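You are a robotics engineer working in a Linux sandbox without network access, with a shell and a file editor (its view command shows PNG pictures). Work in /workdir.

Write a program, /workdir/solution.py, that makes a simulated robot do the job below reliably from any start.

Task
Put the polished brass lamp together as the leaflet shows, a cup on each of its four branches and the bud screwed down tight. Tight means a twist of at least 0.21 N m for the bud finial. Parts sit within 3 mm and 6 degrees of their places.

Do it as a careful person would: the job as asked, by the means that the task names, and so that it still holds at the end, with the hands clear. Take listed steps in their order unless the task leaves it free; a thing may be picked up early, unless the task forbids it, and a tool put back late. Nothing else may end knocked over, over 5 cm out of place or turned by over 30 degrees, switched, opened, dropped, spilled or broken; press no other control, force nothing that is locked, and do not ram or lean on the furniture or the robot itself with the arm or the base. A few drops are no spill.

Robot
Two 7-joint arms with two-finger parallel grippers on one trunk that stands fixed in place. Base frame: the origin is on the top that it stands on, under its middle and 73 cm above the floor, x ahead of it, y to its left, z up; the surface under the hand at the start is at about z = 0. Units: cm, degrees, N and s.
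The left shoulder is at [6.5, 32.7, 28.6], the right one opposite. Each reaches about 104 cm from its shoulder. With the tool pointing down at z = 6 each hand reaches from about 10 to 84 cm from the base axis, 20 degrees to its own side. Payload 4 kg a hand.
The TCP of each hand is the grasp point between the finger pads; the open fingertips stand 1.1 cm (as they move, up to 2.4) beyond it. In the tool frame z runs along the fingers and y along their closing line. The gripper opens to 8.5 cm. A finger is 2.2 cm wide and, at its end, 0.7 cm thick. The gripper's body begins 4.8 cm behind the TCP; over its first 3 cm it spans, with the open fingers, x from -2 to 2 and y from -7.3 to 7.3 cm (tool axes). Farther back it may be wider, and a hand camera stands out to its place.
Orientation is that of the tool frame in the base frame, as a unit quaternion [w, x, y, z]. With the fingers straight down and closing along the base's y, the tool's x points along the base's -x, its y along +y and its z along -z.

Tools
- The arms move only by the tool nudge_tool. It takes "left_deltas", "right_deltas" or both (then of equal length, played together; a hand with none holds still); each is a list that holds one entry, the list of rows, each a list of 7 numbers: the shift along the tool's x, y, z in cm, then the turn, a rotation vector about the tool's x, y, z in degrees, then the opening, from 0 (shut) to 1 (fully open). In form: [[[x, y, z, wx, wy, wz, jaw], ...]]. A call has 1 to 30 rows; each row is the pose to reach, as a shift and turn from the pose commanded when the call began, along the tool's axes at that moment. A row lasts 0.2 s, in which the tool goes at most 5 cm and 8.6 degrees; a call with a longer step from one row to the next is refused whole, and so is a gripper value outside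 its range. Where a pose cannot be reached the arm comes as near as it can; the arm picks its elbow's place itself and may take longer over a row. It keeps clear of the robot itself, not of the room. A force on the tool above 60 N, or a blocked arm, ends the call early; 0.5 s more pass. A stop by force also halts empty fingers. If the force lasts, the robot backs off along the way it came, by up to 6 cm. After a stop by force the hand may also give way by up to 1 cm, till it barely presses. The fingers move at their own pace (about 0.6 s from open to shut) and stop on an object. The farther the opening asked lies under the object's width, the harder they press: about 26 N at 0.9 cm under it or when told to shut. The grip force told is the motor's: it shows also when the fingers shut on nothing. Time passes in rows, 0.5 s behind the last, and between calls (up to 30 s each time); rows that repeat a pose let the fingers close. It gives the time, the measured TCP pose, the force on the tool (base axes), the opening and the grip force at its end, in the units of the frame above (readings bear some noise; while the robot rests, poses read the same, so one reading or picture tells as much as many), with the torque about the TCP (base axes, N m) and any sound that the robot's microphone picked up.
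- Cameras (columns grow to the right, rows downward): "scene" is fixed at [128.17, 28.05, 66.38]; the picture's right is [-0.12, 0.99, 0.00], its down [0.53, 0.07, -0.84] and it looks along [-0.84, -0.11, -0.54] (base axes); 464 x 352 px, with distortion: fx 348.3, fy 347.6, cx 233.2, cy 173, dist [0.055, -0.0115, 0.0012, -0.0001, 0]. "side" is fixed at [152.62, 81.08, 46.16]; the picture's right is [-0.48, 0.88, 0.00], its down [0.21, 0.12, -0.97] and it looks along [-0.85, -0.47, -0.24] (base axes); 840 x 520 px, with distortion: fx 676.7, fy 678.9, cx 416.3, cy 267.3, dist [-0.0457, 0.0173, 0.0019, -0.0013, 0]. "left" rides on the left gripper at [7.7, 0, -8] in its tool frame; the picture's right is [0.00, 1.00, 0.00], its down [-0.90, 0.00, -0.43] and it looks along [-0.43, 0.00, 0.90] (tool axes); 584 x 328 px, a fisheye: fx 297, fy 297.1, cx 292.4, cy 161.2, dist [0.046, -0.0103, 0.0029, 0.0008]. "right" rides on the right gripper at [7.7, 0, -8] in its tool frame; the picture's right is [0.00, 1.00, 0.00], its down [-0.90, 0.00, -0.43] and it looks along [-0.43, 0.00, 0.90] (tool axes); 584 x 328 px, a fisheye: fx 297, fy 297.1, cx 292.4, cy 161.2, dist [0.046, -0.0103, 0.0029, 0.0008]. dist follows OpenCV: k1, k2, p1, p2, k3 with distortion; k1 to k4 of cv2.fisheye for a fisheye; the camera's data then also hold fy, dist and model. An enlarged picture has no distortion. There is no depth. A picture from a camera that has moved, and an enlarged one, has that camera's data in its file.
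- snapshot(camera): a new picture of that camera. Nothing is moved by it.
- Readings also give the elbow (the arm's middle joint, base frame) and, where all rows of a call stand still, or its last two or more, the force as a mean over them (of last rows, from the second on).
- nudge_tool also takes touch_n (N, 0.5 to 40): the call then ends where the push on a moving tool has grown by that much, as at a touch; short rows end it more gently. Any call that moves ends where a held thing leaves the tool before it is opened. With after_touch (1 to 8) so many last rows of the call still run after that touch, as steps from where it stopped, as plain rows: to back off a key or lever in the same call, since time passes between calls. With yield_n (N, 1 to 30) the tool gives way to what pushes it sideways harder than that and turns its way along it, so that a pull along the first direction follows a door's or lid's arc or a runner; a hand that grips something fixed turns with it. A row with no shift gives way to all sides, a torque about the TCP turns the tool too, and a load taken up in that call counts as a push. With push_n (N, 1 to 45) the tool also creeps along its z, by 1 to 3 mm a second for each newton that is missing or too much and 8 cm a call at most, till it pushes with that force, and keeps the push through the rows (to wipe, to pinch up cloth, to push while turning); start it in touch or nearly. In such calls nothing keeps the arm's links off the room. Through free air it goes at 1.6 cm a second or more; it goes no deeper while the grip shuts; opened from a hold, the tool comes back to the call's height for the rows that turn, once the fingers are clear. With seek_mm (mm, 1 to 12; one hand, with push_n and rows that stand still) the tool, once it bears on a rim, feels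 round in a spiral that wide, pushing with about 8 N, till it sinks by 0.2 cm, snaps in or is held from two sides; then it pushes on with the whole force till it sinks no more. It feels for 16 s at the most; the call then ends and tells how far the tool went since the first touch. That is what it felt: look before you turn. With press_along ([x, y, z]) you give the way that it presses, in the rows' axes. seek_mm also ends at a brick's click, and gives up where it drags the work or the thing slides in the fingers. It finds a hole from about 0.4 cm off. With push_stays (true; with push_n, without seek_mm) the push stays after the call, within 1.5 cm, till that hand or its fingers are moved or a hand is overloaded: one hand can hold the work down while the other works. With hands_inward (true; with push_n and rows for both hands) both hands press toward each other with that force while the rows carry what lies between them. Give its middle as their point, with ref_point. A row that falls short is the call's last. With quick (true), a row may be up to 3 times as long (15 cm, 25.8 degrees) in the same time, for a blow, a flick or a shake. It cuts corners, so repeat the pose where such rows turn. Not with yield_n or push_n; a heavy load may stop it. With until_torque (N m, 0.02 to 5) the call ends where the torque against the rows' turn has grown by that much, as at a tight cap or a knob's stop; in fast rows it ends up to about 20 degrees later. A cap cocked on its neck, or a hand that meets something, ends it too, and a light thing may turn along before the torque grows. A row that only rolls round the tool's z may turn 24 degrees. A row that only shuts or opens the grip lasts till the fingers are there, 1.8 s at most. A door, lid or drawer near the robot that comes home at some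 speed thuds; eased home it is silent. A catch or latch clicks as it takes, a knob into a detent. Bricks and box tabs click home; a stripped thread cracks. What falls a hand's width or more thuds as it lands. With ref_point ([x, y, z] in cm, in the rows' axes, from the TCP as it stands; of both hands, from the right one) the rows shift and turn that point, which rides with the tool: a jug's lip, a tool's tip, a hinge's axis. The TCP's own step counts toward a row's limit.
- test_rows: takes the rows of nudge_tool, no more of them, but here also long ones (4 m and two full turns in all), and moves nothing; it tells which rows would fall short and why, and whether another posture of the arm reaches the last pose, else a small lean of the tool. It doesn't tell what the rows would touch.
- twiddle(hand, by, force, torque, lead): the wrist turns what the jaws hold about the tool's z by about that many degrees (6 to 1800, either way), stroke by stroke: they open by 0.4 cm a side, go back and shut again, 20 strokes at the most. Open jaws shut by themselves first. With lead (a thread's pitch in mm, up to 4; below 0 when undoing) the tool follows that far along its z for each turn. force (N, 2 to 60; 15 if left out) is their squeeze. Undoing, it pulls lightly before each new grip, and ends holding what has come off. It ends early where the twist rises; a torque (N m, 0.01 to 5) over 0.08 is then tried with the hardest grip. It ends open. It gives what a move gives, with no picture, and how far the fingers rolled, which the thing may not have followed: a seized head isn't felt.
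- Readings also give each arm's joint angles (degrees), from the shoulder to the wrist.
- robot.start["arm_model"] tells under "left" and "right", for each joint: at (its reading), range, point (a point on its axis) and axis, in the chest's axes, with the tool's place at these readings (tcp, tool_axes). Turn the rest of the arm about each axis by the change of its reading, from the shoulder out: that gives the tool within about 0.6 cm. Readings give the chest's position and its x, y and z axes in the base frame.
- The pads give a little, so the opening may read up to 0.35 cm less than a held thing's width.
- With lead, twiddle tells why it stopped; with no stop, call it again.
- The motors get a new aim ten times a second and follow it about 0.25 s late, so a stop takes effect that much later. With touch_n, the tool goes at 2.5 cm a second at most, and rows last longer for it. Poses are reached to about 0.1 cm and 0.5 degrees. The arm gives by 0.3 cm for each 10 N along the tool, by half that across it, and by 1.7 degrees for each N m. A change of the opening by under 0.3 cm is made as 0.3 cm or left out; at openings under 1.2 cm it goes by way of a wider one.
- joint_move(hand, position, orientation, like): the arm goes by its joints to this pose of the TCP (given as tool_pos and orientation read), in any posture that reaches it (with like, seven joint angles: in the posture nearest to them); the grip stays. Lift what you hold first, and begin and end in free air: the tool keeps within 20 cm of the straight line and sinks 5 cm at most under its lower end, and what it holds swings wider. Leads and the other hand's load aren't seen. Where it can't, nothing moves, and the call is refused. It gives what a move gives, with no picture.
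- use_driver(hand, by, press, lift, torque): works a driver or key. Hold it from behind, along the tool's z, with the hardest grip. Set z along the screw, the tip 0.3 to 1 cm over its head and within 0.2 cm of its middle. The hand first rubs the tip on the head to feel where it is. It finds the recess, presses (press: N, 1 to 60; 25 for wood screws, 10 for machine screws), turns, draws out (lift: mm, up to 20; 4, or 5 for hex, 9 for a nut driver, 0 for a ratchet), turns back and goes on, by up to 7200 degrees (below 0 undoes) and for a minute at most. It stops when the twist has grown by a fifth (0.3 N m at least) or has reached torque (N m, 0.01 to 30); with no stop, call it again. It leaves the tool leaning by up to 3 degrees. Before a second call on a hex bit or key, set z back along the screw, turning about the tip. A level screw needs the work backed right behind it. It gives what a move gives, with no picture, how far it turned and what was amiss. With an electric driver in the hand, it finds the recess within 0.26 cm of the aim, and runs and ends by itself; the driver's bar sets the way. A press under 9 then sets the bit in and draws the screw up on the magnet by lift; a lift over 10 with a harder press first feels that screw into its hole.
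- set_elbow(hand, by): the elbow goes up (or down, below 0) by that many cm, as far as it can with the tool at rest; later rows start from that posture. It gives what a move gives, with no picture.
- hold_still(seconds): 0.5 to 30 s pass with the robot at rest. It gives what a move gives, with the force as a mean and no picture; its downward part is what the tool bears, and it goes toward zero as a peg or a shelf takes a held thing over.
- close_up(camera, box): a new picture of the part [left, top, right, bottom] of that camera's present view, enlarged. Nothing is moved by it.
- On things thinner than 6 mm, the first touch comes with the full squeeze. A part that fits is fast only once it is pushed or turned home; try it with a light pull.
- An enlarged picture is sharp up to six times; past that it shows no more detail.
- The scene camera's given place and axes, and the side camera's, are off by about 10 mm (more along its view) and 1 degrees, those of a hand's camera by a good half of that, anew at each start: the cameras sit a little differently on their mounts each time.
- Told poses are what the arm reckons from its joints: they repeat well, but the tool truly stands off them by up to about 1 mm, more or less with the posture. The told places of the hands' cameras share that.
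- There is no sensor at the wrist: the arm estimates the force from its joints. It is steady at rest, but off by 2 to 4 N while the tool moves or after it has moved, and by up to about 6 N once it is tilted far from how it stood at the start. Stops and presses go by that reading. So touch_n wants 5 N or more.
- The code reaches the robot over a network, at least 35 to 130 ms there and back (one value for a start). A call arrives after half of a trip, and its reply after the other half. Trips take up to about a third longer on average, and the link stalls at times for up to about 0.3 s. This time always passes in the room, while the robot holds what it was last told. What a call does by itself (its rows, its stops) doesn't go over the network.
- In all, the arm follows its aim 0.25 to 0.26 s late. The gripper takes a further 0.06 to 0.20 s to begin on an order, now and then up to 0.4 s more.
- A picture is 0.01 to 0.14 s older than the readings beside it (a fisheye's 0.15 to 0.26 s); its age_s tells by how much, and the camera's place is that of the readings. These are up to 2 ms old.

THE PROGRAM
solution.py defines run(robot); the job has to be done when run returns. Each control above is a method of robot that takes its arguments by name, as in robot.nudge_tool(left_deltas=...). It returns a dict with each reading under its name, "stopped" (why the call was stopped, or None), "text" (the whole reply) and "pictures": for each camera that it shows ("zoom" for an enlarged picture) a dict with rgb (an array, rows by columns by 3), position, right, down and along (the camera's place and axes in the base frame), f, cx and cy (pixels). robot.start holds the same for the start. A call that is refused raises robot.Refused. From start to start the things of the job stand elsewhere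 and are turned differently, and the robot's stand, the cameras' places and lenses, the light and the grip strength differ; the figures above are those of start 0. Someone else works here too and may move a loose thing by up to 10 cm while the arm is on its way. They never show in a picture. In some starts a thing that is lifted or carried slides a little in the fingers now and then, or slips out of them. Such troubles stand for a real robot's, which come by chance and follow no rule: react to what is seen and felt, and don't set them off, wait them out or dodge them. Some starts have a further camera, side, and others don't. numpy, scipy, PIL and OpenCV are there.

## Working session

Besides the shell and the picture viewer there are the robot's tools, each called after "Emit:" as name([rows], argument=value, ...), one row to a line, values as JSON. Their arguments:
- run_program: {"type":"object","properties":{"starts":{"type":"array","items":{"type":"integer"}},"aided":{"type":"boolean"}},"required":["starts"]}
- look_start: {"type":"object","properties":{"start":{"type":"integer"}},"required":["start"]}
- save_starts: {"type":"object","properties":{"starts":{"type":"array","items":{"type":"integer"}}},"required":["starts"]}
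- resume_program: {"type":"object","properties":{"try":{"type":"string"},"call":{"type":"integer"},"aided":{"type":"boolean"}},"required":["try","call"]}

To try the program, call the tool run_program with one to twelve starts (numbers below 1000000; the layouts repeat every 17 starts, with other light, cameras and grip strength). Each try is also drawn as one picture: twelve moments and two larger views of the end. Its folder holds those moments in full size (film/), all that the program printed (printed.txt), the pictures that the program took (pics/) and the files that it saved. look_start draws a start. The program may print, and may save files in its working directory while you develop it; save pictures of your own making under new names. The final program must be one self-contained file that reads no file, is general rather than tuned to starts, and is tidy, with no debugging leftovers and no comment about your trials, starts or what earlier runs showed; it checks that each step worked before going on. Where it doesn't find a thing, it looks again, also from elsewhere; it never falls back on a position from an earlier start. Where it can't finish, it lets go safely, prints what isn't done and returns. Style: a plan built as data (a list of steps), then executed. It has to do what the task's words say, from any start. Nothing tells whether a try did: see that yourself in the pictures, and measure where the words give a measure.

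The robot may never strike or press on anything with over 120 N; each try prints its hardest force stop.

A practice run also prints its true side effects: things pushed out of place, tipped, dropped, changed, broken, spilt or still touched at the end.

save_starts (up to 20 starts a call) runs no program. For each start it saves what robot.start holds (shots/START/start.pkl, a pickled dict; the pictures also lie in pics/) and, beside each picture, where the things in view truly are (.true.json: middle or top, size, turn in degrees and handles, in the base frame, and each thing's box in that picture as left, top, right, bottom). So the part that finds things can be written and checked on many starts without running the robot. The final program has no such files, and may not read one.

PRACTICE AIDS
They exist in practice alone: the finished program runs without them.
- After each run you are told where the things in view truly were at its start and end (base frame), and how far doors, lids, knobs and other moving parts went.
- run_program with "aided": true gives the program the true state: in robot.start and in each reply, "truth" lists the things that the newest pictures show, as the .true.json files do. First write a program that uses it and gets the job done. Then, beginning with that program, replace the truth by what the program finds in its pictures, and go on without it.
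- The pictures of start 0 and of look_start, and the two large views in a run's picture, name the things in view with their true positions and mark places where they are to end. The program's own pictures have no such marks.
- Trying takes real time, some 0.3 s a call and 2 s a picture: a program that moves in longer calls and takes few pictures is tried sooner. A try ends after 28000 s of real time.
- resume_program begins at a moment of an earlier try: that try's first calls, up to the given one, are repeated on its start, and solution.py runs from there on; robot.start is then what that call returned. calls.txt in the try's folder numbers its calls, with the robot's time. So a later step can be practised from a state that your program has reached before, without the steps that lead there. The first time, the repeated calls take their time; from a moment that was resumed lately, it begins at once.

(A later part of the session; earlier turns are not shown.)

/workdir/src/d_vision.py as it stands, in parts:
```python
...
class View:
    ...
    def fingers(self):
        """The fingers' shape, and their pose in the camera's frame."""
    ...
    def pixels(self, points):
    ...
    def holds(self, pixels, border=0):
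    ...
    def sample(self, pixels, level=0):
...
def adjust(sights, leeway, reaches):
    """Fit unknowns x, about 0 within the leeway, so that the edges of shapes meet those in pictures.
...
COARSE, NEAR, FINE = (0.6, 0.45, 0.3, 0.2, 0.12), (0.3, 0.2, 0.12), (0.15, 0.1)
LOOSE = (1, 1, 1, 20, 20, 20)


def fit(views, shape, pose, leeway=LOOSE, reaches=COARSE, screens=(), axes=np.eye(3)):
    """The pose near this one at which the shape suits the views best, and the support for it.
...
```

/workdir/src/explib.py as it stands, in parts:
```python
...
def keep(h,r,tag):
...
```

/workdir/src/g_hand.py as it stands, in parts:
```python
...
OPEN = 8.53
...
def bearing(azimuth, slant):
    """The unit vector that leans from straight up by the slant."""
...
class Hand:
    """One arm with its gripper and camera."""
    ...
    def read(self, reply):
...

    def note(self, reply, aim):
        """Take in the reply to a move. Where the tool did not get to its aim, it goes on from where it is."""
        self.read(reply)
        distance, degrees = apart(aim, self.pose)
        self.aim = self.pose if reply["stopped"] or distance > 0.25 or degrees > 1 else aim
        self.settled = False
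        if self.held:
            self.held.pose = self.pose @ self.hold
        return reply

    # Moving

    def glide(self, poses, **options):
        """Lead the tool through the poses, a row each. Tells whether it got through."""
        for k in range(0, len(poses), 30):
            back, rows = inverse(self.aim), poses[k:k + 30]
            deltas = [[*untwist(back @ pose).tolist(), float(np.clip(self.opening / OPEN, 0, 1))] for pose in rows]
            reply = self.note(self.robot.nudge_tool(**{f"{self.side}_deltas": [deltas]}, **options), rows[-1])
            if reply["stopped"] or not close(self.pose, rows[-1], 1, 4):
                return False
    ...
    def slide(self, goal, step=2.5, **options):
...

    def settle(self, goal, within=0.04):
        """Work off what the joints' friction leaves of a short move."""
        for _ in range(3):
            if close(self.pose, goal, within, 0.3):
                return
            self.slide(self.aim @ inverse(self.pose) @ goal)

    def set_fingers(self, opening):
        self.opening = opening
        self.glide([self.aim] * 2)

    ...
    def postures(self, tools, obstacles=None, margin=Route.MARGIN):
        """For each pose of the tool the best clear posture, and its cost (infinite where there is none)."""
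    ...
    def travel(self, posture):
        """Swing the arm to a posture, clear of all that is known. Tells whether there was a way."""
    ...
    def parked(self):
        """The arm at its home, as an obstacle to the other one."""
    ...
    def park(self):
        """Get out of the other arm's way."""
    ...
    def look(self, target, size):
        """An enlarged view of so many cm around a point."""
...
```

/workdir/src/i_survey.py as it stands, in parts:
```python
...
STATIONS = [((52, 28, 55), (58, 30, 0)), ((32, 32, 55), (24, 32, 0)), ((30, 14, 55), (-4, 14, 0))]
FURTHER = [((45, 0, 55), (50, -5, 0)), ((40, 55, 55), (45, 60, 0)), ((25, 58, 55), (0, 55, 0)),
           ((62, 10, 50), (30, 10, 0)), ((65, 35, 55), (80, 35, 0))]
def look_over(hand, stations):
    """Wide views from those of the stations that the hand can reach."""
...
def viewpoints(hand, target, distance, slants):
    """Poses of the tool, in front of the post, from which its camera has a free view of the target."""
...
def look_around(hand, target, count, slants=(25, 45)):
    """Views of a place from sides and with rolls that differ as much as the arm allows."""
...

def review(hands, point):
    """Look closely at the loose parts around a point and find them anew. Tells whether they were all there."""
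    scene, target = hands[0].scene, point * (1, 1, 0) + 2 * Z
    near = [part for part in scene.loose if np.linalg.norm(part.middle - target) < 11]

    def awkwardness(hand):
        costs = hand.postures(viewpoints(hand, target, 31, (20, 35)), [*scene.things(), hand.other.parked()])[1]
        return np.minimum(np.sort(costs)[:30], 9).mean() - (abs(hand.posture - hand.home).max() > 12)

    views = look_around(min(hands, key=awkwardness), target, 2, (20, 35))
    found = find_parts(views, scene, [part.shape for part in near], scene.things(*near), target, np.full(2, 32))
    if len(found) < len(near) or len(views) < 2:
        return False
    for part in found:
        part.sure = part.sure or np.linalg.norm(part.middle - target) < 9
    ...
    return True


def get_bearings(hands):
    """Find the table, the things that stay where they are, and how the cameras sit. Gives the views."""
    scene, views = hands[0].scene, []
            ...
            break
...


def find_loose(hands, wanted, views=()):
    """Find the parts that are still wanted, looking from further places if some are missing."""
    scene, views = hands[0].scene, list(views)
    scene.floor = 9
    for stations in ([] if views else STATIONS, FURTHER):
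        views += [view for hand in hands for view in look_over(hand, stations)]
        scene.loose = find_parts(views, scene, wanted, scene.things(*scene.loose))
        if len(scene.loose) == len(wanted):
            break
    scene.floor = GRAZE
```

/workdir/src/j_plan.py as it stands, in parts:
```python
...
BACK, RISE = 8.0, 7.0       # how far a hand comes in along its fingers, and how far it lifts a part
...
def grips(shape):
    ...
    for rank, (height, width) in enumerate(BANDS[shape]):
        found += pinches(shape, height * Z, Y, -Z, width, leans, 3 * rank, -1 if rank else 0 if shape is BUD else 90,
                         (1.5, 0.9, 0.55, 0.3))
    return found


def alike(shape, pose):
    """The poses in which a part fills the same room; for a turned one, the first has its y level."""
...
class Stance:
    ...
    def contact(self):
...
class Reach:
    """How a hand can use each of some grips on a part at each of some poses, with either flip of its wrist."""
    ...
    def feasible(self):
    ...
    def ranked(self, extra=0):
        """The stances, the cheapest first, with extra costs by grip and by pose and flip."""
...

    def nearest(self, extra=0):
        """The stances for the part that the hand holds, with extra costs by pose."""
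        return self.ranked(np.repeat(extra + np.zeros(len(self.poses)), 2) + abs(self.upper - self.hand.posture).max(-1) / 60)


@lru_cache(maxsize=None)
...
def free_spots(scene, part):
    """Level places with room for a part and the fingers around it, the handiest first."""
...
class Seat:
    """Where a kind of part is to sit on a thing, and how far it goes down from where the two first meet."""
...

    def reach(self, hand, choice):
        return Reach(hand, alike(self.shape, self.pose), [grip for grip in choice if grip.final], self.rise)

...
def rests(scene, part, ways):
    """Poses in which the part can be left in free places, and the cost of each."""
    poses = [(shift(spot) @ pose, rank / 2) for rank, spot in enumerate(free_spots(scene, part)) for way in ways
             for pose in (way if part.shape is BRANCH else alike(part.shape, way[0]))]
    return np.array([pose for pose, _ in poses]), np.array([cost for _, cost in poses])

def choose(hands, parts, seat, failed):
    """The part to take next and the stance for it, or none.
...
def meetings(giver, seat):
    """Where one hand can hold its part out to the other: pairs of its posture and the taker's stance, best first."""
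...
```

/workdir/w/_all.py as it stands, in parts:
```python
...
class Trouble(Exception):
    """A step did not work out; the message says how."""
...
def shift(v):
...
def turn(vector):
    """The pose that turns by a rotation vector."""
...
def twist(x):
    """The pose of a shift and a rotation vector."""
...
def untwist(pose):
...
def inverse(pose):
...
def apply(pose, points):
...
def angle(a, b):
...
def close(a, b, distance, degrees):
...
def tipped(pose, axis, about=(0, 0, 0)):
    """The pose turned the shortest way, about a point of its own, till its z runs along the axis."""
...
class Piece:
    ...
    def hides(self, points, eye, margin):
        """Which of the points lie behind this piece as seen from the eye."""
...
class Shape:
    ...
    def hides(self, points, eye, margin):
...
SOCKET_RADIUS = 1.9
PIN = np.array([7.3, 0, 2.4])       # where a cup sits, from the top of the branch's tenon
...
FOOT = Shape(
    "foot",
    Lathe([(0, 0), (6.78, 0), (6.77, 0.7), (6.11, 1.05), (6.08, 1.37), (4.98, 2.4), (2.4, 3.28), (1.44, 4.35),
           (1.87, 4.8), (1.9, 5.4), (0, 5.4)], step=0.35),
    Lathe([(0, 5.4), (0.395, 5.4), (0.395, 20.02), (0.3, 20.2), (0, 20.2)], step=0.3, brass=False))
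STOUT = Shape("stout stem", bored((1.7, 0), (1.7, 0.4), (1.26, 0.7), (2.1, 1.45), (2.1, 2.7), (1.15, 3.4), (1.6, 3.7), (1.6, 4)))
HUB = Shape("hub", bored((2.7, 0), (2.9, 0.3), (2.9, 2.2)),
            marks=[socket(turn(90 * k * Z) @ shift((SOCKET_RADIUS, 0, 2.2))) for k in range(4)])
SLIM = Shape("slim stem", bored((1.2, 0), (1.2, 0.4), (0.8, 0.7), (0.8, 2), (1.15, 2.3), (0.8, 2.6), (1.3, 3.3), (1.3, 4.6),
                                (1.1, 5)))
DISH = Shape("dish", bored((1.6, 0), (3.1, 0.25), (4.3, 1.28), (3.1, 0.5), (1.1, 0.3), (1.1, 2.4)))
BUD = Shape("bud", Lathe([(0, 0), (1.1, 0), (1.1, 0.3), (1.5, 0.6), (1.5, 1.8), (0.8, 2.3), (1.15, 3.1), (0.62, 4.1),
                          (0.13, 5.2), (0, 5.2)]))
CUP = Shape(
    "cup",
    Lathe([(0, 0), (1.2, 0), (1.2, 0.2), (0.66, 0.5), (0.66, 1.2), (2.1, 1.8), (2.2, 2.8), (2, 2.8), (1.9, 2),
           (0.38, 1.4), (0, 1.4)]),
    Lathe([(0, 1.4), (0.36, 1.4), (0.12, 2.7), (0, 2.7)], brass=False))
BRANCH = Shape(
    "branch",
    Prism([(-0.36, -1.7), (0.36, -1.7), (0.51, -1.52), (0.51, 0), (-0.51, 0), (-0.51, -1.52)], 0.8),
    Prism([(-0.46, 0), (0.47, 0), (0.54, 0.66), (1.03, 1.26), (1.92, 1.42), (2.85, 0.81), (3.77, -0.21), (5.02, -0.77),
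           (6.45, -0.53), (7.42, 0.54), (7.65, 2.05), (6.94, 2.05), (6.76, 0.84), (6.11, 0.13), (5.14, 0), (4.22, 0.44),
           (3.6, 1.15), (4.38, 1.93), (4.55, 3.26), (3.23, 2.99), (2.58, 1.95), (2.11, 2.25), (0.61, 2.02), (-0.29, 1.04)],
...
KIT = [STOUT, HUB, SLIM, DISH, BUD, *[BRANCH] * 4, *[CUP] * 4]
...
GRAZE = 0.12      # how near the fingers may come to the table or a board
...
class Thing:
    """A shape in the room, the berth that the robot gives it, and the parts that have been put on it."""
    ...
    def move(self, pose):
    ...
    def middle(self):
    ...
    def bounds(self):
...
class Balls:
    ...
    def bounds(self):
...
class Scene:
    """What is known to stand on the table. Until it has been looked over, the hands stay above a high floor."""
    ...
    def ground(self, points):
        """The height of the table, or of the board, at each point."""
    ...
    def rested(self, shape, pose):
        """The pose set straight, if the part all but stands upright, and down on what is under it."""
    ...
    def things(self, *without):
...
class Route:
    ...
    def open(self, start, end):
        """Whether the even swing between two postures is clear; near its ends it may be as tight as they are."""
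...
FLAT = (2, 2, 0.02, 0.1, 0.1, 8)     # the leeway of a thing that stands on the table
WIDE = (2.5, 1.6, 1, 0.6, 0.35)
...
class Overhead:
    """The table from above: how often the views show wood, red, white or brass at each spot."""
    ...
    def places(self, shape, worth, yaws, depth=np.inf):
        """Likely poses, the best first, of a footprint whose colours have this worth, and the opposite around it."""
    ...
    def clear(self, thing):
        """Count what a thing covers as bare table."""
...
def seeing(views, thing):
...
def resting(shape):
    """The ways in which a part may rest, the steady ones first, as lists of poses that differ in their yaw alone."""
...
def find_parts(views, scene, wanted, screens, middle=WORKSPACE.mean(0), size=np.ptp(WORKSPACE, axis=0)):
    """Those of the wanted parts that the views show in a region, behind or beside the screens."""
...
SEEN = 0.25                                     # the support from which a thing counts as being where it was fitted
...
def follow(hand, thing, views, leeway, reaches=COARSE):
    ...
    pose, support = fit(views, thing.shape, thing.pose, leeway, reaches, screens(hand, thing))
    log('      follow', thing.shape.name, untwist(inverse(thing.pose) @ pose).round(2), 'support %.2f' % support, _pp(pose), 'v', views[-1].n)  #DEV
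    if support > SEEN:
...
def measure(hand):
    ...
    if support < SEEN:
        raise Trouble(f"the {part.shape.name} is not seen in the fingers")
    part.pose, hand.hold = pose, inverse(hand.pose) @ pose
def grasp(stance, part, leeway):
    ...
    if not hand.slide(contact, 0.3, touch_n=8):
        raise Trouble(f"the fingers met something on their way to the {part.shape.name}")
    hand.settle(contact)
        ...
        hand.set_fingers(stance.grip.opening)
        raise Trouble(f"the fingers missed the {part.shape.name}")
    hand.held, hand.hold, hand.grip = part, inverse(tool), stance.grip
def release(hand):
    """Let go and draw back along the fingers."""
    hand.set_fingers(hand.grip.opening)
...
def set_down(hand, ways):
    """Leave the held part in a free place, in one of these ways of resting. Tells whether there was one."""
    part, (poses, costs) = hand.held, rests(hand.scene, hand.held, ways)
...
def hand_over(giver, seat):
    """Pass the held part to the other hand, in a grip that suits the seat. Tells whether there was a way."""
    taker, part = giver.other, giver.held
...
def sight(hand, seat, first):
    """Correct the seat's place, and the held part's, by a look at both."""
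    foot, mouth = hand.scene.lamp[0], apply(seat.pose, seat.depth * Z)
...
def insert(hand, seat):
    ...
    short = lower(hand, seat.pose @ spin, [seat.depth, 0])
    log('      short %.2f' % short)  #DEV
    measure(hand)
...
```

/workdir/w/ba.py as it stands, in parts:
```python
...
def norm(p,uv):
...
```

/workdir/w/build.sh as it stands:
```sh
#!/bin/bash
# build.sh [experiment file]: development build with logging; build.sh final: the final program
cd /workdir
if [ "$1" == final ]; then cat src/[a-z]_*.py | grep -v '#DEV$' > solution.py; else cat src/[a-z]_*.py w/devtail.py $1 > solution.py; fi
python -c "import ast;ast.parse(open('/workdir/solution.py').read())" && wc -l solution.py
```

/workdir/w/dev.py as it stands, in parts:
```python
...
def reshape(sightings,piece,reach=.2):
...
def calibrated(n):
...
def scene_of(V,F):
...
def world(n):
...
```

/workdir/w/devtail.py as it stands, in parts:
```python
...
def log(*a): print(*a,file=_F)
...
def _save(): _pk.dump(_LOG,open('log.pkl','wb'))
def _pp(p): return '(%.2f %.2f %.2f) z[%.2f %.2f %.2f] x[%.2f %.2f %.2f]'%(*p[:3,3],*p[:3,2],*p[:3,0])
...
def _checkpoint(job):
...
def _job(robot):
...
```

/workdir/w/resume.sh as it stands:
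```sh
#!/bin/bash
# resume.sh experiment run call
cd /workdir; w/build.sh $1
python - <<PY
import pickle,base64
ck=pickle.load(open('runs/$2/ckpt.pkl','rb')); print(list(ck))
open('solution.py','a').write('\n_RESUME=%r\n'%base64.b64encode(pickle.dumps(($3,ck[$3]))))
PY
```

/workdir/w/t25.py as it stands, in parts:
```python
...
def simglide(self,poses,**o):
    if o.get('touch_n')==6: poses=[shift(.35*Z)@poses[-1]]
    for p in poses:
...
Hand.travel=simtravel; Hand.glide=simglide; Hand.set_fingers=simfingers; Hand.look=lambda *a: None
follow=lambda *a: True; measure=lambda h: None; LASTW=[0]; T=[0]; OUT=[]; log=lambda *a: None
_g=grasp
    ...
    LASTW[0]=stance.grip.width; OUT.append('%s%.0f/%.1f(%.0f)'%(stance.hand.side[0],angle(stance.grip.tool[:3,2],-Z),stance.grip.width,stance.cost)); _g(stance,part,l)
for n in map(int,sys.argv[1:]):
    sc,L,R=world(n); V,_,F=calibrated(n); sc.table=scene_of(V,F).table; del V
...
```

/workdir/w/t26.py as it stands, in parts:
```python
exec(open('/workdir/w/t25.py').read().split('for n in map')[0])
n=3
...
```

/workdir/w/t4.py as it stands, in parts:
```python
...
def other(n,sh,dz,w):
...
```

```bash
cd /workdir
python - <<'EOF'
p='src/g_hand.py'; s=open(p).read()
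old=s[s.index('    def note(self'):s.index('    # Moving')]
new='''    def note(self, reply, aim):
        """Take in the reply to a move. Where the tool did not get to its aim, it goes on from where it is."""
        self.read(reply)
        self.aim = self.pose if reply["stopped"] or not close(aim, self.pose, 0.25, 1) else aim
        self.settled = False
        if self.held:
            self.held.pose = self.pose @ self.hold
            if self.width < self.grip.width / 2 or "left the tool" in (reply["stopped"] or ""):
                raise self.lose()
        return reply

    def lose(self):
        """Open the fingers and reckon that the part has fallen. Gives the trouble to raise."""
        part, self.held = self.held, None
        part.pose, part.sure = shift((self.scene.ground(part.middle)[0] - part.bounds[0][2]) * Z) @ part.pose, False
        self.set_fingers(self.grip.opening)
        return Trouble(f"the {part.shape.name} has left the fingers")

'''
s=s.replace(old,new)
old=s[s.index('    def settle(self'):s.index('    def set_fingers')]
new='''    def settle(self, goal):
        """Bring the held part to a pose, working off what the joints' friction leaves of a short move."""
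        self.slide(goal @ inverse(self.hold))
        for _ in range(2):
            miss = (goal - self.held.pose)[:3, 3] * (1, 1, 0)
            if np.linalg.norm(miss) > 0.04:
                self.slide(shift(miss) @ self.aim)

'''
s=s.replace(old,new)
open(p,'w').write(s)

p='src/j_plan.py'; s=open(p).read()
s=s.replace('''3 * rank, -1 if rank else 0 if shape is BUD else 90,
                         (1.5, 0.9, 0.55, 0.3))''','''3 * rank,
                         105 if shape is BUD else -1 if rank else 90, (1.5, 0.9, 0.55, 0.3))''')
s=s.replace('''    poses = [(shift(spot) @ pose, rank / 2) for rank, spot in enumerate(free_spots(scene, part)) for way in ways
             for pose in (way if part.shape is BRANCH else alike(part.shape, way[0]))]''','''    poses = [(shift(spot) @ pose, rank / 2) for rank, spot in enumerate(free_spots(scene, part)) for way in ways
             for yawed in way[::1 if part.shape is BRANCH else 6 if way[0][2, 2] > 0.99 else 2]
             for pose in alike(part.shape, yawed)]''')
s=s.replace('''    def reach(self, hand, choice):
        return Reach(hand, alike(self.shape, self.pose)''','''    def offset(self, pose):
        """How far a part at this pose is beside the seat, and how far above it."""
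        gap = (pose - self.pose)[:3, 3]
        return np.linalg.norm(gap[:2]), gap[2]

    def matched(self, pose):
        """The seat's pose, turned about its axis like this one if the part is round."""
        x = (inverse(self.pose) @ tipped(pose, Z))[:2, 0]
        return self.pose @ turn(np.degrees(np.arctan2(x[1], x[0])) * (self.shape is not BRANCH) * Z)

    def reach(self, hand, choice):
        return Reach(hand, alike(self.shape, self.pose)''')
s=s.replace('''    def nearest(self, extra=0):
        """The stances for the part that the hand holds, with extra costs by pose."""
        return self.ranked(np.repeat(extra + np.zeros(len(self.poses)), 2) + abs(self.upper - self.hand.posture).max(-1) / 60)
''','''    def nearest(self, extra=0):
        """The stances, ranked also by their grips and by the way to them, with extra costs by pose."""
        return self.ranked(np.repeat(extra + np.zeros(len(self.poses)), 2) + abs(self.upper - self.hand.posture).max(-1) / 60
                           + np.reshape([grip.cost for grip in self.grips], (-1, 1)))
''')
open(p,'w').write(s)

p='src/i_survey.py'; s=open(p).read()
old=s[s.index('def review('):s.index('def get_bearings')]
new='''def inspect(hands, target, slants=(20, 35)):
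    """Two views of a place, by the empty hand that gets there most easily."""
    def awkwardness(hand):
        costs = hand.postures(viewpoints(hand, target, 31, slants), [*hand.scene.things(), hand.other.parked()])[1]
        return np.minimum(np.sort(costs)[:30], 9).mean() - (abs(hand.posture - hand.home).max() > 12)

    hand = min((hand for hand in hands if not hand.held), key=awkwardness)
    if hand.width < 7:
        hand.set_fingers(OPEN)
    return look_around(hand, target, 2, slants)


def review(hands, point):
    """Look closely at the loose parts around a point and find them anew. Tells whether they were all there."""
    scene, target, held = hands[0].scene, point * (1, 1, 0) + 2 * Z, [hand.held for hand in hands]
    near = [part for part in scene.loose if np.linalg.norm(part.middle - target) < 11 and part not in held]
    views = inspect(hands, target)
    found = find_parts(views, scene, [part.shape for part in near], scene.things(*near), target, np.full(2, 32))
    if len(found) < len(near) or len(views) < 2:
        return False
    for part in found:
        part.sure = part.sure or np.linalg.norm(part.middle - target) < 9
    scene.loose = [part for part in scene.loose if part not in near] + found
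    return True


def follow_crown(views, scene, turns):
    """Correct how the hub and its branches are turned, trying each of these turns. Tells whether they were seen."""
    hub = next((thing for thing in scene.lamp if thing.shape is HUB), None)
    if not hub:
        return True
    crown, backs = [hub, *(hub.riders)], [inverse(view.pose) for view in views]
    above = [thing for thing in scene.lamp if thing.shape in (SLIM, DISH, BUD)]

    def attempt(start):
        def moved(x):
            return hub.pose @ twist((*x[:2], 0, 0, 0, start + x[2]))

        x, support = adjust(lambda x: [
            (view, thing.shape, back @ moved(x) @ inverse(hub.pose) @ thing.pose,
             [view.fingers, *((other.shape, back @ other.pose) for other in above)])
            for view, back in zip(views, backs) for thing in crown], (0.1, 0.1, 6), COARSE)
        return support, moved(x)

    support, pose = max(map(attempt, turns), key=lambda entry: entry[0])
    log('      crown', untwist(inverse(hub.pose) @ pose).round(2), 'support %.2f' % support, 'v', views[-1].n)  #DEV
    if support > SEEN:
        hub.move(pose)
    return support > SEEN


def find_lamp(hands):
    """Find the lamp anew, from above its height."""
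    scene, foot = hands[0].scene, hands[0].scene.lamp[0]
    scene.floor, views = 29, []
    for stations in (STATIONS[1:] + FURTHER[:1], FURTHER[1:]):
        views += [view for hand in hands if not hand.held for view in look_over(hand, stations)]
        starts = [foot.pose, *Overhead(views).places(FOOT, np.array([-1, -1, 0, 1]), [0])] if views else []
        pose, support = max((fit(seeing(views, Thing(FOOT, start)), FOOT, start, FLAT, WIDE + NEAR[1:], scene.stand)
                             for start in starts), key=lambda entry: entry[1], default=(None, 0))
        log('      lamp support %.2f' % support, _pp(pose))  #DEV
        if support > SEEN:
            foot.move(pose)
            scene.floor = 9
            foot.sure = follow_crown(inspect(hands, apply(pose, 12 * Z)), scene, range(-40, 48, 8))
            return
    raise Trouble("the lamp was not found again")


'''
s=s.replace(old,new)
old=s[s.index('def find_loose('):]
new='''def find_loose(hands, wanted, views=()):
    """Find the parts that are still wanted, looking from further places if some are missing."""
    scene, views, held = hands[0].scene, list(views), [hand.held for hand in hands if hand.held]
    for stations in ([] if views else STATIONS, FURTHER):
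        views += [view for hand in hands if not hand.held for view in look_over(hand, stations)]
        found = find_parts(views, scene, wanted, scene.things(*scene.loose))
        scene.loose = held + found
        if len(found) == len(wanted):
            break


'''
s=s.replace(old,new)
open(p,'w').write(s)
p='src/d_vision.py'; s=open(p).read()
s=s.replace('LOOSE = (1, 1, 1, 20, 20, 20)\n','LOOSE = (1, 1, 1, 20, 20, 20)\nSEEN = 0.25     # the support from which a thing counts as being where it was fitted\n')
s+='\n\n'
open(p,'w').write(s)
EOF
cat > src/k_skills.py <<'EOF'
# --------------------------------------------------------------------------------------------------- skills

# The leeway of a part on the table, in the other hand or on the lamp, in the own fingers, and of what takes a part.
LAID, ALOFT, PINCHED = (0.6, 0.6, 0.15, 3, 3, 12), (0.3, 0.3, 0.3, 4, 4, 4), (0.4, 0.05, 0.4, 1.5, 8, 1.5)
TAKING = {FOOT: (0.2, 0.2, 0.03, 0.2, 0.2, 1), HUB: (0.2, 0.2, 0.05, 0.5, 0.5, 6), BRANCH: (0.3, 0.3, 0.1, 1, 1, 3)}
HOME = 0.2      # the height above its seat up to which a part counts as home


def glance(hand, thing):
    return hand.look(thing.middle, 2 * thing.shape.radius + 3)


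def locate(thing, views, leeway, reaches=COARSE):
    """The pose near the expected one at which the views show a thing, or none."""
    hand = views[-1].hand
    screens = hand.scene.things(thing, *hand.scene.fixtures)
    if hand.other.held is thing:
        screens.append(Thing(fingers(round(hand.other.width, 1)), hand.other.pose))
    pose, support = fit(views, thing.shape, thing.pose, leeway, reaches, screens)
    log('      locate', thing.shape.name, untwist(inverse(thing.pose) @ pose).round(2), 'support %.2f' % support, 'brass %.2f' % brass_share(views[-1], thing.shape, pose, screens), pose[:3, 3], 'v', views[-1].n)  #DEV
    return pose if support > SEEN else None


def follow(thing, views, leeway, reaches=COARSE, doubted=None):
    """Correct where a thing is; if the views do not show it there, it (or what it is part of) has to be looked for."""
    pose = locate(thing, views, leeway, reaches)
    if pose is None:
        (doubted or thing).sure = False
        raise Trouble(f"the {thing.shape.name} is not where it was")
    thing.move(pose)


def measure(hand):
    """Find out how the held part sits in the fingers, also if it has slid."""
    part, view = hand.held, glance(hand, hand.held)

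    def attempt(x, z, swing):
        start = hand.pose @ twist((x, 0, z, 0, swing, 0)) @ hand.hold
        return fit([view], part.shape, start, PINCHED, COARSE, axes=hand.pose[:3, :3])

    pose, support = attempt(0, 0, 0)
    if support < 0.33 or not close(pose, part.pose, 0.35, 5):
        pose, support = max([(pose, support), *(attempt(*slid) for slid in product((0, 0.7, -0.7), (0, 0.7, -0.7), (0, 14, -14)))],
                            key=lambda entry: entry[1])
    log('      measure', part.shape.name, untwist(inverse(hand.pose) @ pose @ inverse(hand.hold)).round(2), 'support %.2f' % support, pose[:3, 3], 'v', view.n)  #DEV
    if support < SEEN:
        raise Trouble(f"the {part.shape.name} is not seen in the fingers")
    part.pose, hand.hold = pose, inverse(hand.pose) @ pose


def come_in(stance, part, leeway):
    """From behind a part, look and bring the open fingers around it. Gives the part's pose in them."""
    hand, views, tool = stance.hand, [], inverse(part.pose) @ stance.contact
    for back in (3.5, 2.5):
        views.append(glance(hand, part))
        follow(part, views, leeway)
        if leeway is LAID:
            part.pose = hand.scene.rested(part.shape, part.pose)
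        if not close(part.pose @ tool, stance.contact, 0.6, 8):
            hand.slide(stance.contact @ shift(-BACK * Z))
            raise Trouble(f"the {part.shape.name} has shifted")
        hand.slide(part.pose @ tool @ shift(-back * Z))
    if not hand.slide(part.pose @ tool, 0.3, touch_n=8):
        part.sure = False
        hand.slide(hand.aim @ shift(-BACK * Z), 1.5)
        raise Trouble(f"the fingers met something on their way to the {part.shape.name}")
    return inverse(tool)


def grasp(stance, part, leeway):
    hand, hold = stance.hand, come_in(stance, part, leeway)
    hand.set_fingers(0)
    hand.grip = stance.grip
    if abs(hand.width - stance.grip.width) > min(0.45, stance.grip.width / 2):
        part.sure = False
        release(hand)
        raise Trouble(f"the fingers missed the {part.shape.name}")
    hand.held, hand.hold = part, hold


def release(hand):
    """Let go and draw back along the fingers."""
    hand.held = None
    hand.set_fingers(hand.grip.opening)
    hand.slide(hand.aim @ shift(-BACK * Z), 1.5)


def get_behind(stance):
    stance.hand.other.park()
    stance.hand.set_fingers(stance.grip.opening)
    if not stance.hand.travel(stance.outer):
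        raise Trouble(f"the {stance.hand.side} arm has no way to its grip")


def take(stance, part):
    get_behind(stance)
    grasp(stance, part, LAID)
    stance.hand.slide(shift(RISE * Z) @ stance.hand.aim, 1.0)
    measure(stance.hand)


def at_lamp(hands, part, choice):
    """The best stance for one of these grips on a part that is on the lamp."""
    options = [stance for hand in hands
               for stance in islice(Reach(hand, alike(part.shape, part.pose), choice, 0, part).nearest(), 1)]
    if not options:
        raise Trouble(f"the {part.shape.name} cannot be gripped on the lamp")
    return min(options, key=lambda stance: stance.cost)


def as_held(hand):
    return [replace(hand.grip, tool=inverse(hand.hold))]


def lower(hand, goal, marks, touch=6, wiggle=0):
    """Lead the held part straight down past a pose till it touches, slowly about the marked heights above it."""
    height, poses = (hand.held.pose - goal)[2, 3], []
    while height > -0.8:
        height -= 0.1 if any(-0.9 < height - mark < 0.6 for mark in marks) else 0.45
        sway = turn(wiggle * bearing(60 * len(poses), 90))
        poses.append(shift(height * Z) @ goal @ sway @ inverse(hand.hold))
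    hand.glide(poses, touch_n=touch)


def set_down(hand, ways):
    """Leave the held part in a free place, in one of these ways of resting. Tells whether there was one."""
    part, (poses, costs) = hand.held, rests(hand.scene, hand.held, ways)
    stance = len(poses) and hand.reach(Reach(hand, poses, as_held(hand), RISE).nearest(costs), "upper")
    if not stance:
        return False
    measure(hand)
    hand.slide(shift(2 * Z) @ stance.pose @ inverse(hand.hold))
    lower(hand, stance.pose, [0])
    release(hand)
    follow(part, [glance(hand, part)], LAID)
    return True


def hand_over(giver, seat):
    """Pass the held part to the other hand, in a grip that suits the seat. Tells whether there was a way."""
    taker, part = giver.other, giver.held
    for posture, stance in islice(meetings(giver, seat), 3):
        taker.park()
        if giver.travel(posture):
            measure(giver)
            giver.slide(stance.pose @ inverse(giver.hold))
            taker.set_fingers(stance.grip.opening)
            if taker.travel(stance.outer):
                grasp(stance, part, ALOFT)
                release(giver)
                giver.park()
                measure(taker)
                return True
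    return False


def sight(hand, seat, reaches):
    """Correct the seat's place, and the held part's, by a look at both."""
    view = hand.look(apply(seat.pose, seat.depth * Z), 11)
    follow(seat.base, [view], TAKING[seat.base.shape], reaches, hand.scene.lamp[0])
    measure(hand)


def present(hand, seat):
    """Carry the held part to just above its seat. Tells whether the grip allows it."""
    part, foot, seating = hand.held, hand.scene.lamp[0], seat.reach(hand, as_held(hand))
    square_to_post = np.cos(4 * np.radians(angle(seating.poses[:, :3, 0], foot.pose[:3, 3] * (1, 1, 0)))) + 1
    hand.other.park()
    if not hand.reach(seating.nearest(3 * square_to_post * (part.shape is HUB)), "upper"):
        return False
    follow(foot, [hand.look(apply(foot.pose, 8 * Z), 24)], FLAT, WIDE[2:] + NEAR)
    sight(hand, seat, COARSE)
    if not Reach(hand, [seat.matched(part.pose)], as_held(hand), seat.rise).feasible():
        raise Trouble(f"the {part.shape.name} or the lamp has shifted")
    hand.slide(shift((seat.depth + 1.8) * Z) @ seat.matched(part.pose) @ inverse(hand.hold))
    sight(hand, seat, NEAR)
    return True


def insert(hand, seat):
    """Lower the held part home from above its seat, feeling for the way in if it stands on the rim."""
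    part, goal = hand.held, seat.matched(hand.held.pose)

    def height():
        return seat.offset(part.pose)[1]

    for aside in (0 * X, *(0.22 * bearing(azimuth, 90) for azimuth in (0, 180, 60, 240, 120, 300))):
        if height() > seat.depth - 0.2:
            hand.settle(shift(aside + (seat.depth + 0.7) * Z) @ goal)
            lower(hand, shift(aside) @ goal, [seat.depth, 0])
            log('      short %.2f' % height())  #DEV
    for touch, wiggle, enough in ((12, 0, 0.1), (12, 1, HOME), (20, 1.5, HOME)):
        if enough < height() < seat.depth - 0.2:
            lower(hand, goal, [height(), 0], touch, wiggle)
            log('      pushed %.2f' % height())  #DEV
        if not wiggle or height() > HOME:
            measure(hand)
    if not (-0.4 < height() < HOME and seat.offset(part.pose)[0] < 0.35):
        hand.slide(shift((seat.rise - height()) * Z) @ hand.aim, 0.5)
        raise Trouble(f"the {part.shape.name} did not go home")


def screw_down(hands, bud, torque):
    """Turn the bud from above till it holds the torque."""
    upright = [grip for grip in grips(BUD) if grip.tool[2, 2] < -0.999 and abs(grip.tool[0, 3]) < 0.1 and grip.width > 3]
    stance = at_lamp(hands, bud, upright)
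    hand, robot = stance.hand, stance.hand.robot
    get_behind(stance)
    come_in(stance, bud, ALOFT)
    hand.grip = stance.grip
    log('CALLS', robot.n); hook(hand, bud)  #DEV
    for _ in range(3):
        reply = robot.twiddle(hand=hand.side, by=1800, force=20, torque=torque, lead=1.5)
        hand.read(reply)
        hand.aim, hand.settled = hand.pose, False
        log('      twiddle', {k: v for k, v in reply.items() if not k.startswith(('left', 'right', 'chest', 'text'))})  #DEV
        if reply.get("fingers rolled", 0) < 1750:
            break
    hook2(hand, bud)  #DEV
    release(hand)
    return hand


EOF
cat > src/l_job.py <<'EOF'
# ------------------------------------------------------------------------------------------------------ job

@dataclass
class Put:
    """Put a part on what an earlier step put in place: at this pose in its frame, from so high above it."""
    name: str
    shape: Shape
    on: str
    at: np.ndarray
    depth: float

    def advance(self, job):
        """Do the next thing that the step needs. Tells whether it is done."""
        seat = Seat(self.shape, job.built[self.on], self.at, self.depth)
        hand = next((hand for hand in job.hands if hand.held), None)
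        part = None if hand else job.fallen_onto(seat)
        if part:
            if seat.offset(part.pose)[1] < HOME:
                return job.adopt(self.name, part, seat)
            stance = at_lamp(job.hands, part, [grip for grip in grips(self.shape) if grip.final])
            get_behind(stance)
            grasp(stance, part, ALOFT)
            hand = stance.hand
        else:
            job.clear_up_doubts()
            if not hand:
                return job.fetch(seat)
            if hand.held.shape is not self.shape or not present(hand, seat):
                return job.regrip(hand, seat)
        part = hand.held
        insert(hand, seat)
        release(hand)
        follow(part, [glance(hand, part)], (0.1, 0.1, 0.1, 1, 1, 6), NEAR)
        return job.adopt(self.name, part, seat)


@dataclass
class Tighten:
    """Screw down what an earlier step put on the rod, to this height and with this torque in N m."""
    name: str
    part: str
    height: float
    torque: float

    def advance(self, job):
        bud, foot = job.built[self.part], job.built["foot"]
        job.clear_up_doubts()
        hand = screw_down(job.hands, bud, self.torque)
        bud.pose = foot.pose @ shift(self.height * Z)
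        follow(bud, [glance(hand, bud)], ALOFT)
        views = inspect(job.hands, apply(foot.pose, 14 * Z), (35, 50))
        follow(foot, views, FLAT)
        follow(bud, views, ALOFT)
        foot.sure = follow_crown(views, job.scene, range(-40, 48, 8))
        return True


def on_rod(name, shape, height):
    return Put(name, shape, "foot", shift(height * Z), FOOT.height - height)


PLAN = [
    on_rod("stout stem", STOUT, 5.4),
    on_rod("hub", HUB, 9.4),
    *(Put(f"branch {k}", BRANCH, "hub", turn(90 * k * Z) @ shift((SOCKET_RADIUS, 0, 2.2)), 1.7) for k in (1, 2, 3, 4)),
    on_rod("slim stem", SLIM, 11.6),
    on_rod("dish", DISH, 16.6),
    on_rod("bud", BUD, 19.75),
    Tighten("tightening the bud", "bud", 19.0, 0.3),
    *(Put(f"cup {k}", CUP, f"branch {k}", shift(PIN), 1.0) for k in (1, 2, 3, 4))]


class Job:
    """The hands, what is known of the table, and how far the lamp has got."""

    def __init__(self, robot):
        self.scene = Scene()
        self.hands = left, right = Hand(robot, "left", self.scene), Hand(robot, "right", self.scene)
        left.other, right.other = right, left
        self.built, self.failed = {}, []

    def survey(self):
        find_loose(self.hands, KIT, get_bearings(self.hands))
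        self.built["foot"] = self.scene.lamp[0]

    def missing(self):
        """The kinds of the parts that are neither on the lamp nor in a hand."""
        kinds = list(KIT)
        for part in self.scene.lamp[1:] + [hand.held for hand in self.hands if hand.held]:
            kinds.remove(part.shape)
        return kinds

    def clear_up_doubts(self):
        """Look for the lamp and for loose parts that were not where they should be, or not seen well."""
        scene, searched = self.scene, False
        if not scene.lamp[0].sure:
            find_lamp(self.hands)
        scene.floor = 8
        for _ in KIT:
            doubtful = [part for part in scene.loose if not part.sure and all(part is not hand.held for hand in self.hands)]
            if doubtful and not review(self.hands, doubtful[0].middle):
                doubtful[0].sure = True
                if not searched:
                    find_loose(self.hands, self.missing())
                searched = True
        scene.floor = GRAZE

    def fallen_onto(self, seat):
        """The part, if one has left the fingers above this seat and is now seen on it."""
        for part in self.scene.loose:
            if part.shape is seat.shape and not part.sure and seat.offset(part.pose)[0] < 1.5:
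                views = inspect(self.hands, apply(seat.pose, seat.shape.middle), (35, 50))
                for height in np.arange(0, min(seat.depth, 1.7), 0.6):
                    trial = Thing(part.shape, shift(height * Z) @ seat.matched(part.pose))
                    pose = locate(trial, views, (0.1, 0.1, 0.4, 2, 2, 10))
                    if pose is not None:
                        part.pose, part.sure = pose, True
                        return part
        return None

    def fetch(self, seat):
        parts = [part for part in self.scene.loose if part.shape is seat.shape]
        if not parts:
            find_loose(self.hands, self.missing())
            raise Trouble(f"no {seat.shape.name} was seen")
        option = choose(self.hands, parts, seat, self.failed)
        if not option:
            raise Trouble(f"no {seat.shape.name} can be gripped")
        part, stance = option
        log('   take', stance.hand.side, _pp(part.pose), 'lean %.0f' % angle(stance.grip.tool[:3, 2], -Z), 'w', stance.grip.width, 'cost %.1f' % stance.cost, 'tool', stance.contact[:3, 2])  #DEV
        self.failed.append(stance.contact)
        take(stance, part)
        self.failed.pop()

    def regrip(self, hand, seat):
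        """Get rid of a grip that does not suit the seat."""
        shape = hand.held.shape
        if not (shape is seat.shape is BRANCH and hand_over(hand, seat)
                or any(set_down(hand, [way]) for way in resting(shape)[:2])):
            raise Trouble(f"there is no place for the {shape.name}")

    def adopt(self, name, part, seat):
        log('   seated', untwist(inverse(seat.matched(part.pose)) @ part.pose).round(2))  #DEV
        part.pose = seat.matched(part.pose)
        self.scene.loose.remove(part)
        self.scene.lamp.append(part)
        seat.base.riders.append(part)
        self.built[name] = part
        return True

    def do(self, step):
        for _ in range(14):
            _checkpoint(self)  #DEV
            try:
                if step.advance(self):
                    return
            except (Trouble, self.hands[0].robot.Refused) as trouble:
                print(f"{step.name}: {trouble}")
                log('TROUBLE', trouble)  #DEV
        raise Trouble("too many attempts")

    def withdraw(self):
        """Put down what is still held, and take the hands away."""
        for hand in self.hands:
            try:
                if hand.held:
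                    any(set_down(hand, [way]) for way in resting(hand.held.shape))
                hand.park()
            except (Trouble, hand.robot.Refused) as trouble:
                print(trouble)


def run(robot):
    job, left = Job(robot), list(PLAN)
    try:
        job.survey()
        while left:
            job.do(left[0])
            left.pop(0)
        print("The lamp is put together.")
    except (Trouble, robot.Refused) as trouble:
        print(f"Giving up: {trouble}. Not done: {', '.join(step.name for step in left)}.")
    job.withdraw()
EOF
cat >> w/devtail.py <<'EOF'
def brass_share(view, shape, pose, screens):
    eye=view.pose[:3,3]; pts=apply(pose,shape.skin[::4]); at=view.pixels(pts); keep=view.holds(at,2)
    for sh,p in [(view.fingers[0],view.pose@view.fingers[1]),*((t.shape,t.pose) for t in screens)]:
        b=inverse(p); keep[keep]=~sh.hides(apply(b,pts[keep]),apply(b,eye),.05)
    return view.sample(at[keep][None])[...,3].mean()/255 if keep.any() else 0
def hook(*a): pass
def hook2(*a): pass
import traceback
def print(*a): log('PRINT',*a)
_DONE=[]
def devrun(robot,first=0,last=99):
    robot,job=_job(robot)
    try:
        if not job.built: TAG[0]='survey'; job.survey(); log('found',[(p.shape.name,p.middle.round(1).tolist(),round(angle(p.pose[:3,2],Z)),p.sure) for p in job.scene.loose])
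        for step in PLAN[first:last]:
            if step.name in job.built or isinstance(step,Tighten) and 'cup 1' in job.built: continue
            TAG[0]=step.name; log('STEP',step.name); job.do(step); _save()
        log('ALL DONE')
    except Exception:
        log(traceback.format_exc()[-1500:])
    try: job.withdraw()
    except Exception: log(traceback.format_exc()[-1500:])
    _save(); log('real',_tm.time()-_T0,'cpu',_tm.process_time())
EOF
cat > w/e11.py <<'EOF'
def hook2(hand,bud):
    # how the torque grows when the bud is turned on by hand
    robot=hand.robot; key=hand.side+'_wrist_torque'
    log('   open torque',robot.hold_still(seconds=1)[key]); hand.set_fingers(0); log('   shut torque',robot.hold_still(seconds=1)[key])
    for k in range(5):
        ok=hand.glide([hand.aim@turn(a*Z) for a in (.5,1,1.5,2)],until_torque=.4); log('   torque',robot.hold_still(seconds=1)[key],'j7',hand.posture[6])
        if not ok: break
def run(robot): devrun(robot)
EOF
python - <<'EOF'
p='/workdir/w/t25.py'; s=open(p).read()
s=s.replace("if o.get('touch_n')==6: poses=[shift(.35*Z)@poses[-1]]","if o.get('touch_n')==6: poses=[shift(.85*Z)@poses[-1]]")
s=s.replace("follow=lambda *a: True;","follow=lambda *a: True; _checkpoint=hook=hook2=lambda *a: None; inspect=lambda *a: []; follow_crown=lambda *a: True;")
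s=s[:s.index('for n in map')]+'''def twiddle(**k): return {}
Hand.read0=Hand.read
def simread(self,r):
    if r: self.read0(r)
Hand.read=simread
def dry(n,sc,L,R):
    L.robot.twiddle=twiddle; L.robot.Refused=KeyError; L.robot.n=0
    job=Job.__new__(Job); job.scene=sc; job.hands=(L,R); job.built={'foot':sc.lamp[0]}; job.failed=[]; T[0]=0; OUT.clear(); t=time.time()
    for step in PLAN:
        OUT.append('| '+step.name[:3])
        for k in range(7):
            try:
                if step.advance(job): break
            except Trouble as e: OUT.append('TROUBLE %s'%e)
        else: OUT.append('FAILED'); break
    print(n,'cpu %.0f robot %.0f'%(time.time()-t,T[0]),' '.join(OUT),flush=True); return job
for n in map(int,sys.argv[1:]):
    sc,L,R=world(n); V,_,F=calibrated(n); sc.table=scene_of(V,F).table; del V
    dry(n,sc,L,R)
'''
open(p,'w').write(s)
EOF
export OMP_NUM_THREADS=1; (timeout 570 python w/t25.py 2 8 2>&1 | tail -12 > /tmp/a.txt) & (timeout 570 python w/t25.py 13 14 2>&1 | tail -12 > /tmp/b.txt); wait; cat /tmp/a.txt /tmp/b.txt
```

```text
2 cpu 51 robot 394 | sto l40/4.2(2) | hub l40/5.8(3) | bra l90/1.0(11) r0/0.7(3) | bra l90/1.0(11) r20/0.7(3) | bra r90/1.0(11) l20/0.7(3) | bra r105/1.8(16) l20/0.7(3) | sli l70/2.6(8) | dis l0/2.2(3) | bud l90/3.0(7) | tig | cup l0/4.3(1) | cup l15/4.3(1) | cup l0/4.3(1) | cup r30/4.3(4)
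8 cpu 27 robot 346 | sto r50/4.2(2) | hub r40/5.8(3) | bra r20/0.7(3) | bra r20/0.7(2) | bra r90/1.0(12) l10/0.7(3) | bra r79/5.2(12) l0/0.7(4) | sli l30/2.6(1) | dis r0/2.2(3) | bud l80/3.0(6) | tig | cup r15/4.3(1) | cup r15/4.3(2) | cup r30/4.3(2) | cup r90/4.3(10)
13 cpu 59 robot 428 | sto l40/4.2(2) | hub l50/5.8(4) | bra l90/4.8(11) r35/0.7(6) | bra l101/5.2(12) r10/0.7(4) | bra r101/5.2(13) l10/0.7(3) | bra l67/5.2(15) r10/0.7(3) | sli l30/2.6(1) | dis l0/2.2(3) | bud r90/3.0(7) | tig | cup l0/4.3(1) | cup l0/4.3(1) | cup l0/4.3(1) | cup l60/4.3(3)
14 cpu 64 robot 434 | sto l50/4.2(2) | hub l40/5.8(4) | bra l90/1.0(12) r10/0.7(3) | bra l90/1.0(11) r20/0.7(3) | bra NOWAY TROUBLE the left arm has no way to its grip NOWAY TROUBLE the left arm has no way to its grip l45/0.7(12) r20/0.7(6) | bra l79/4.8(12) r50/0.7(5) | sli l30/2.6(1) | dis l0/2.2(3) | bud l70/3.0(7) | tig | cup r15/4.3(1) | cup r15/4.3(1) | cup l0/4.3(1) | cup l0/4.3(1)
```

```bash
cd /workdir; w/build.sh w/e11.py
```

```text
2121 solution.py
```

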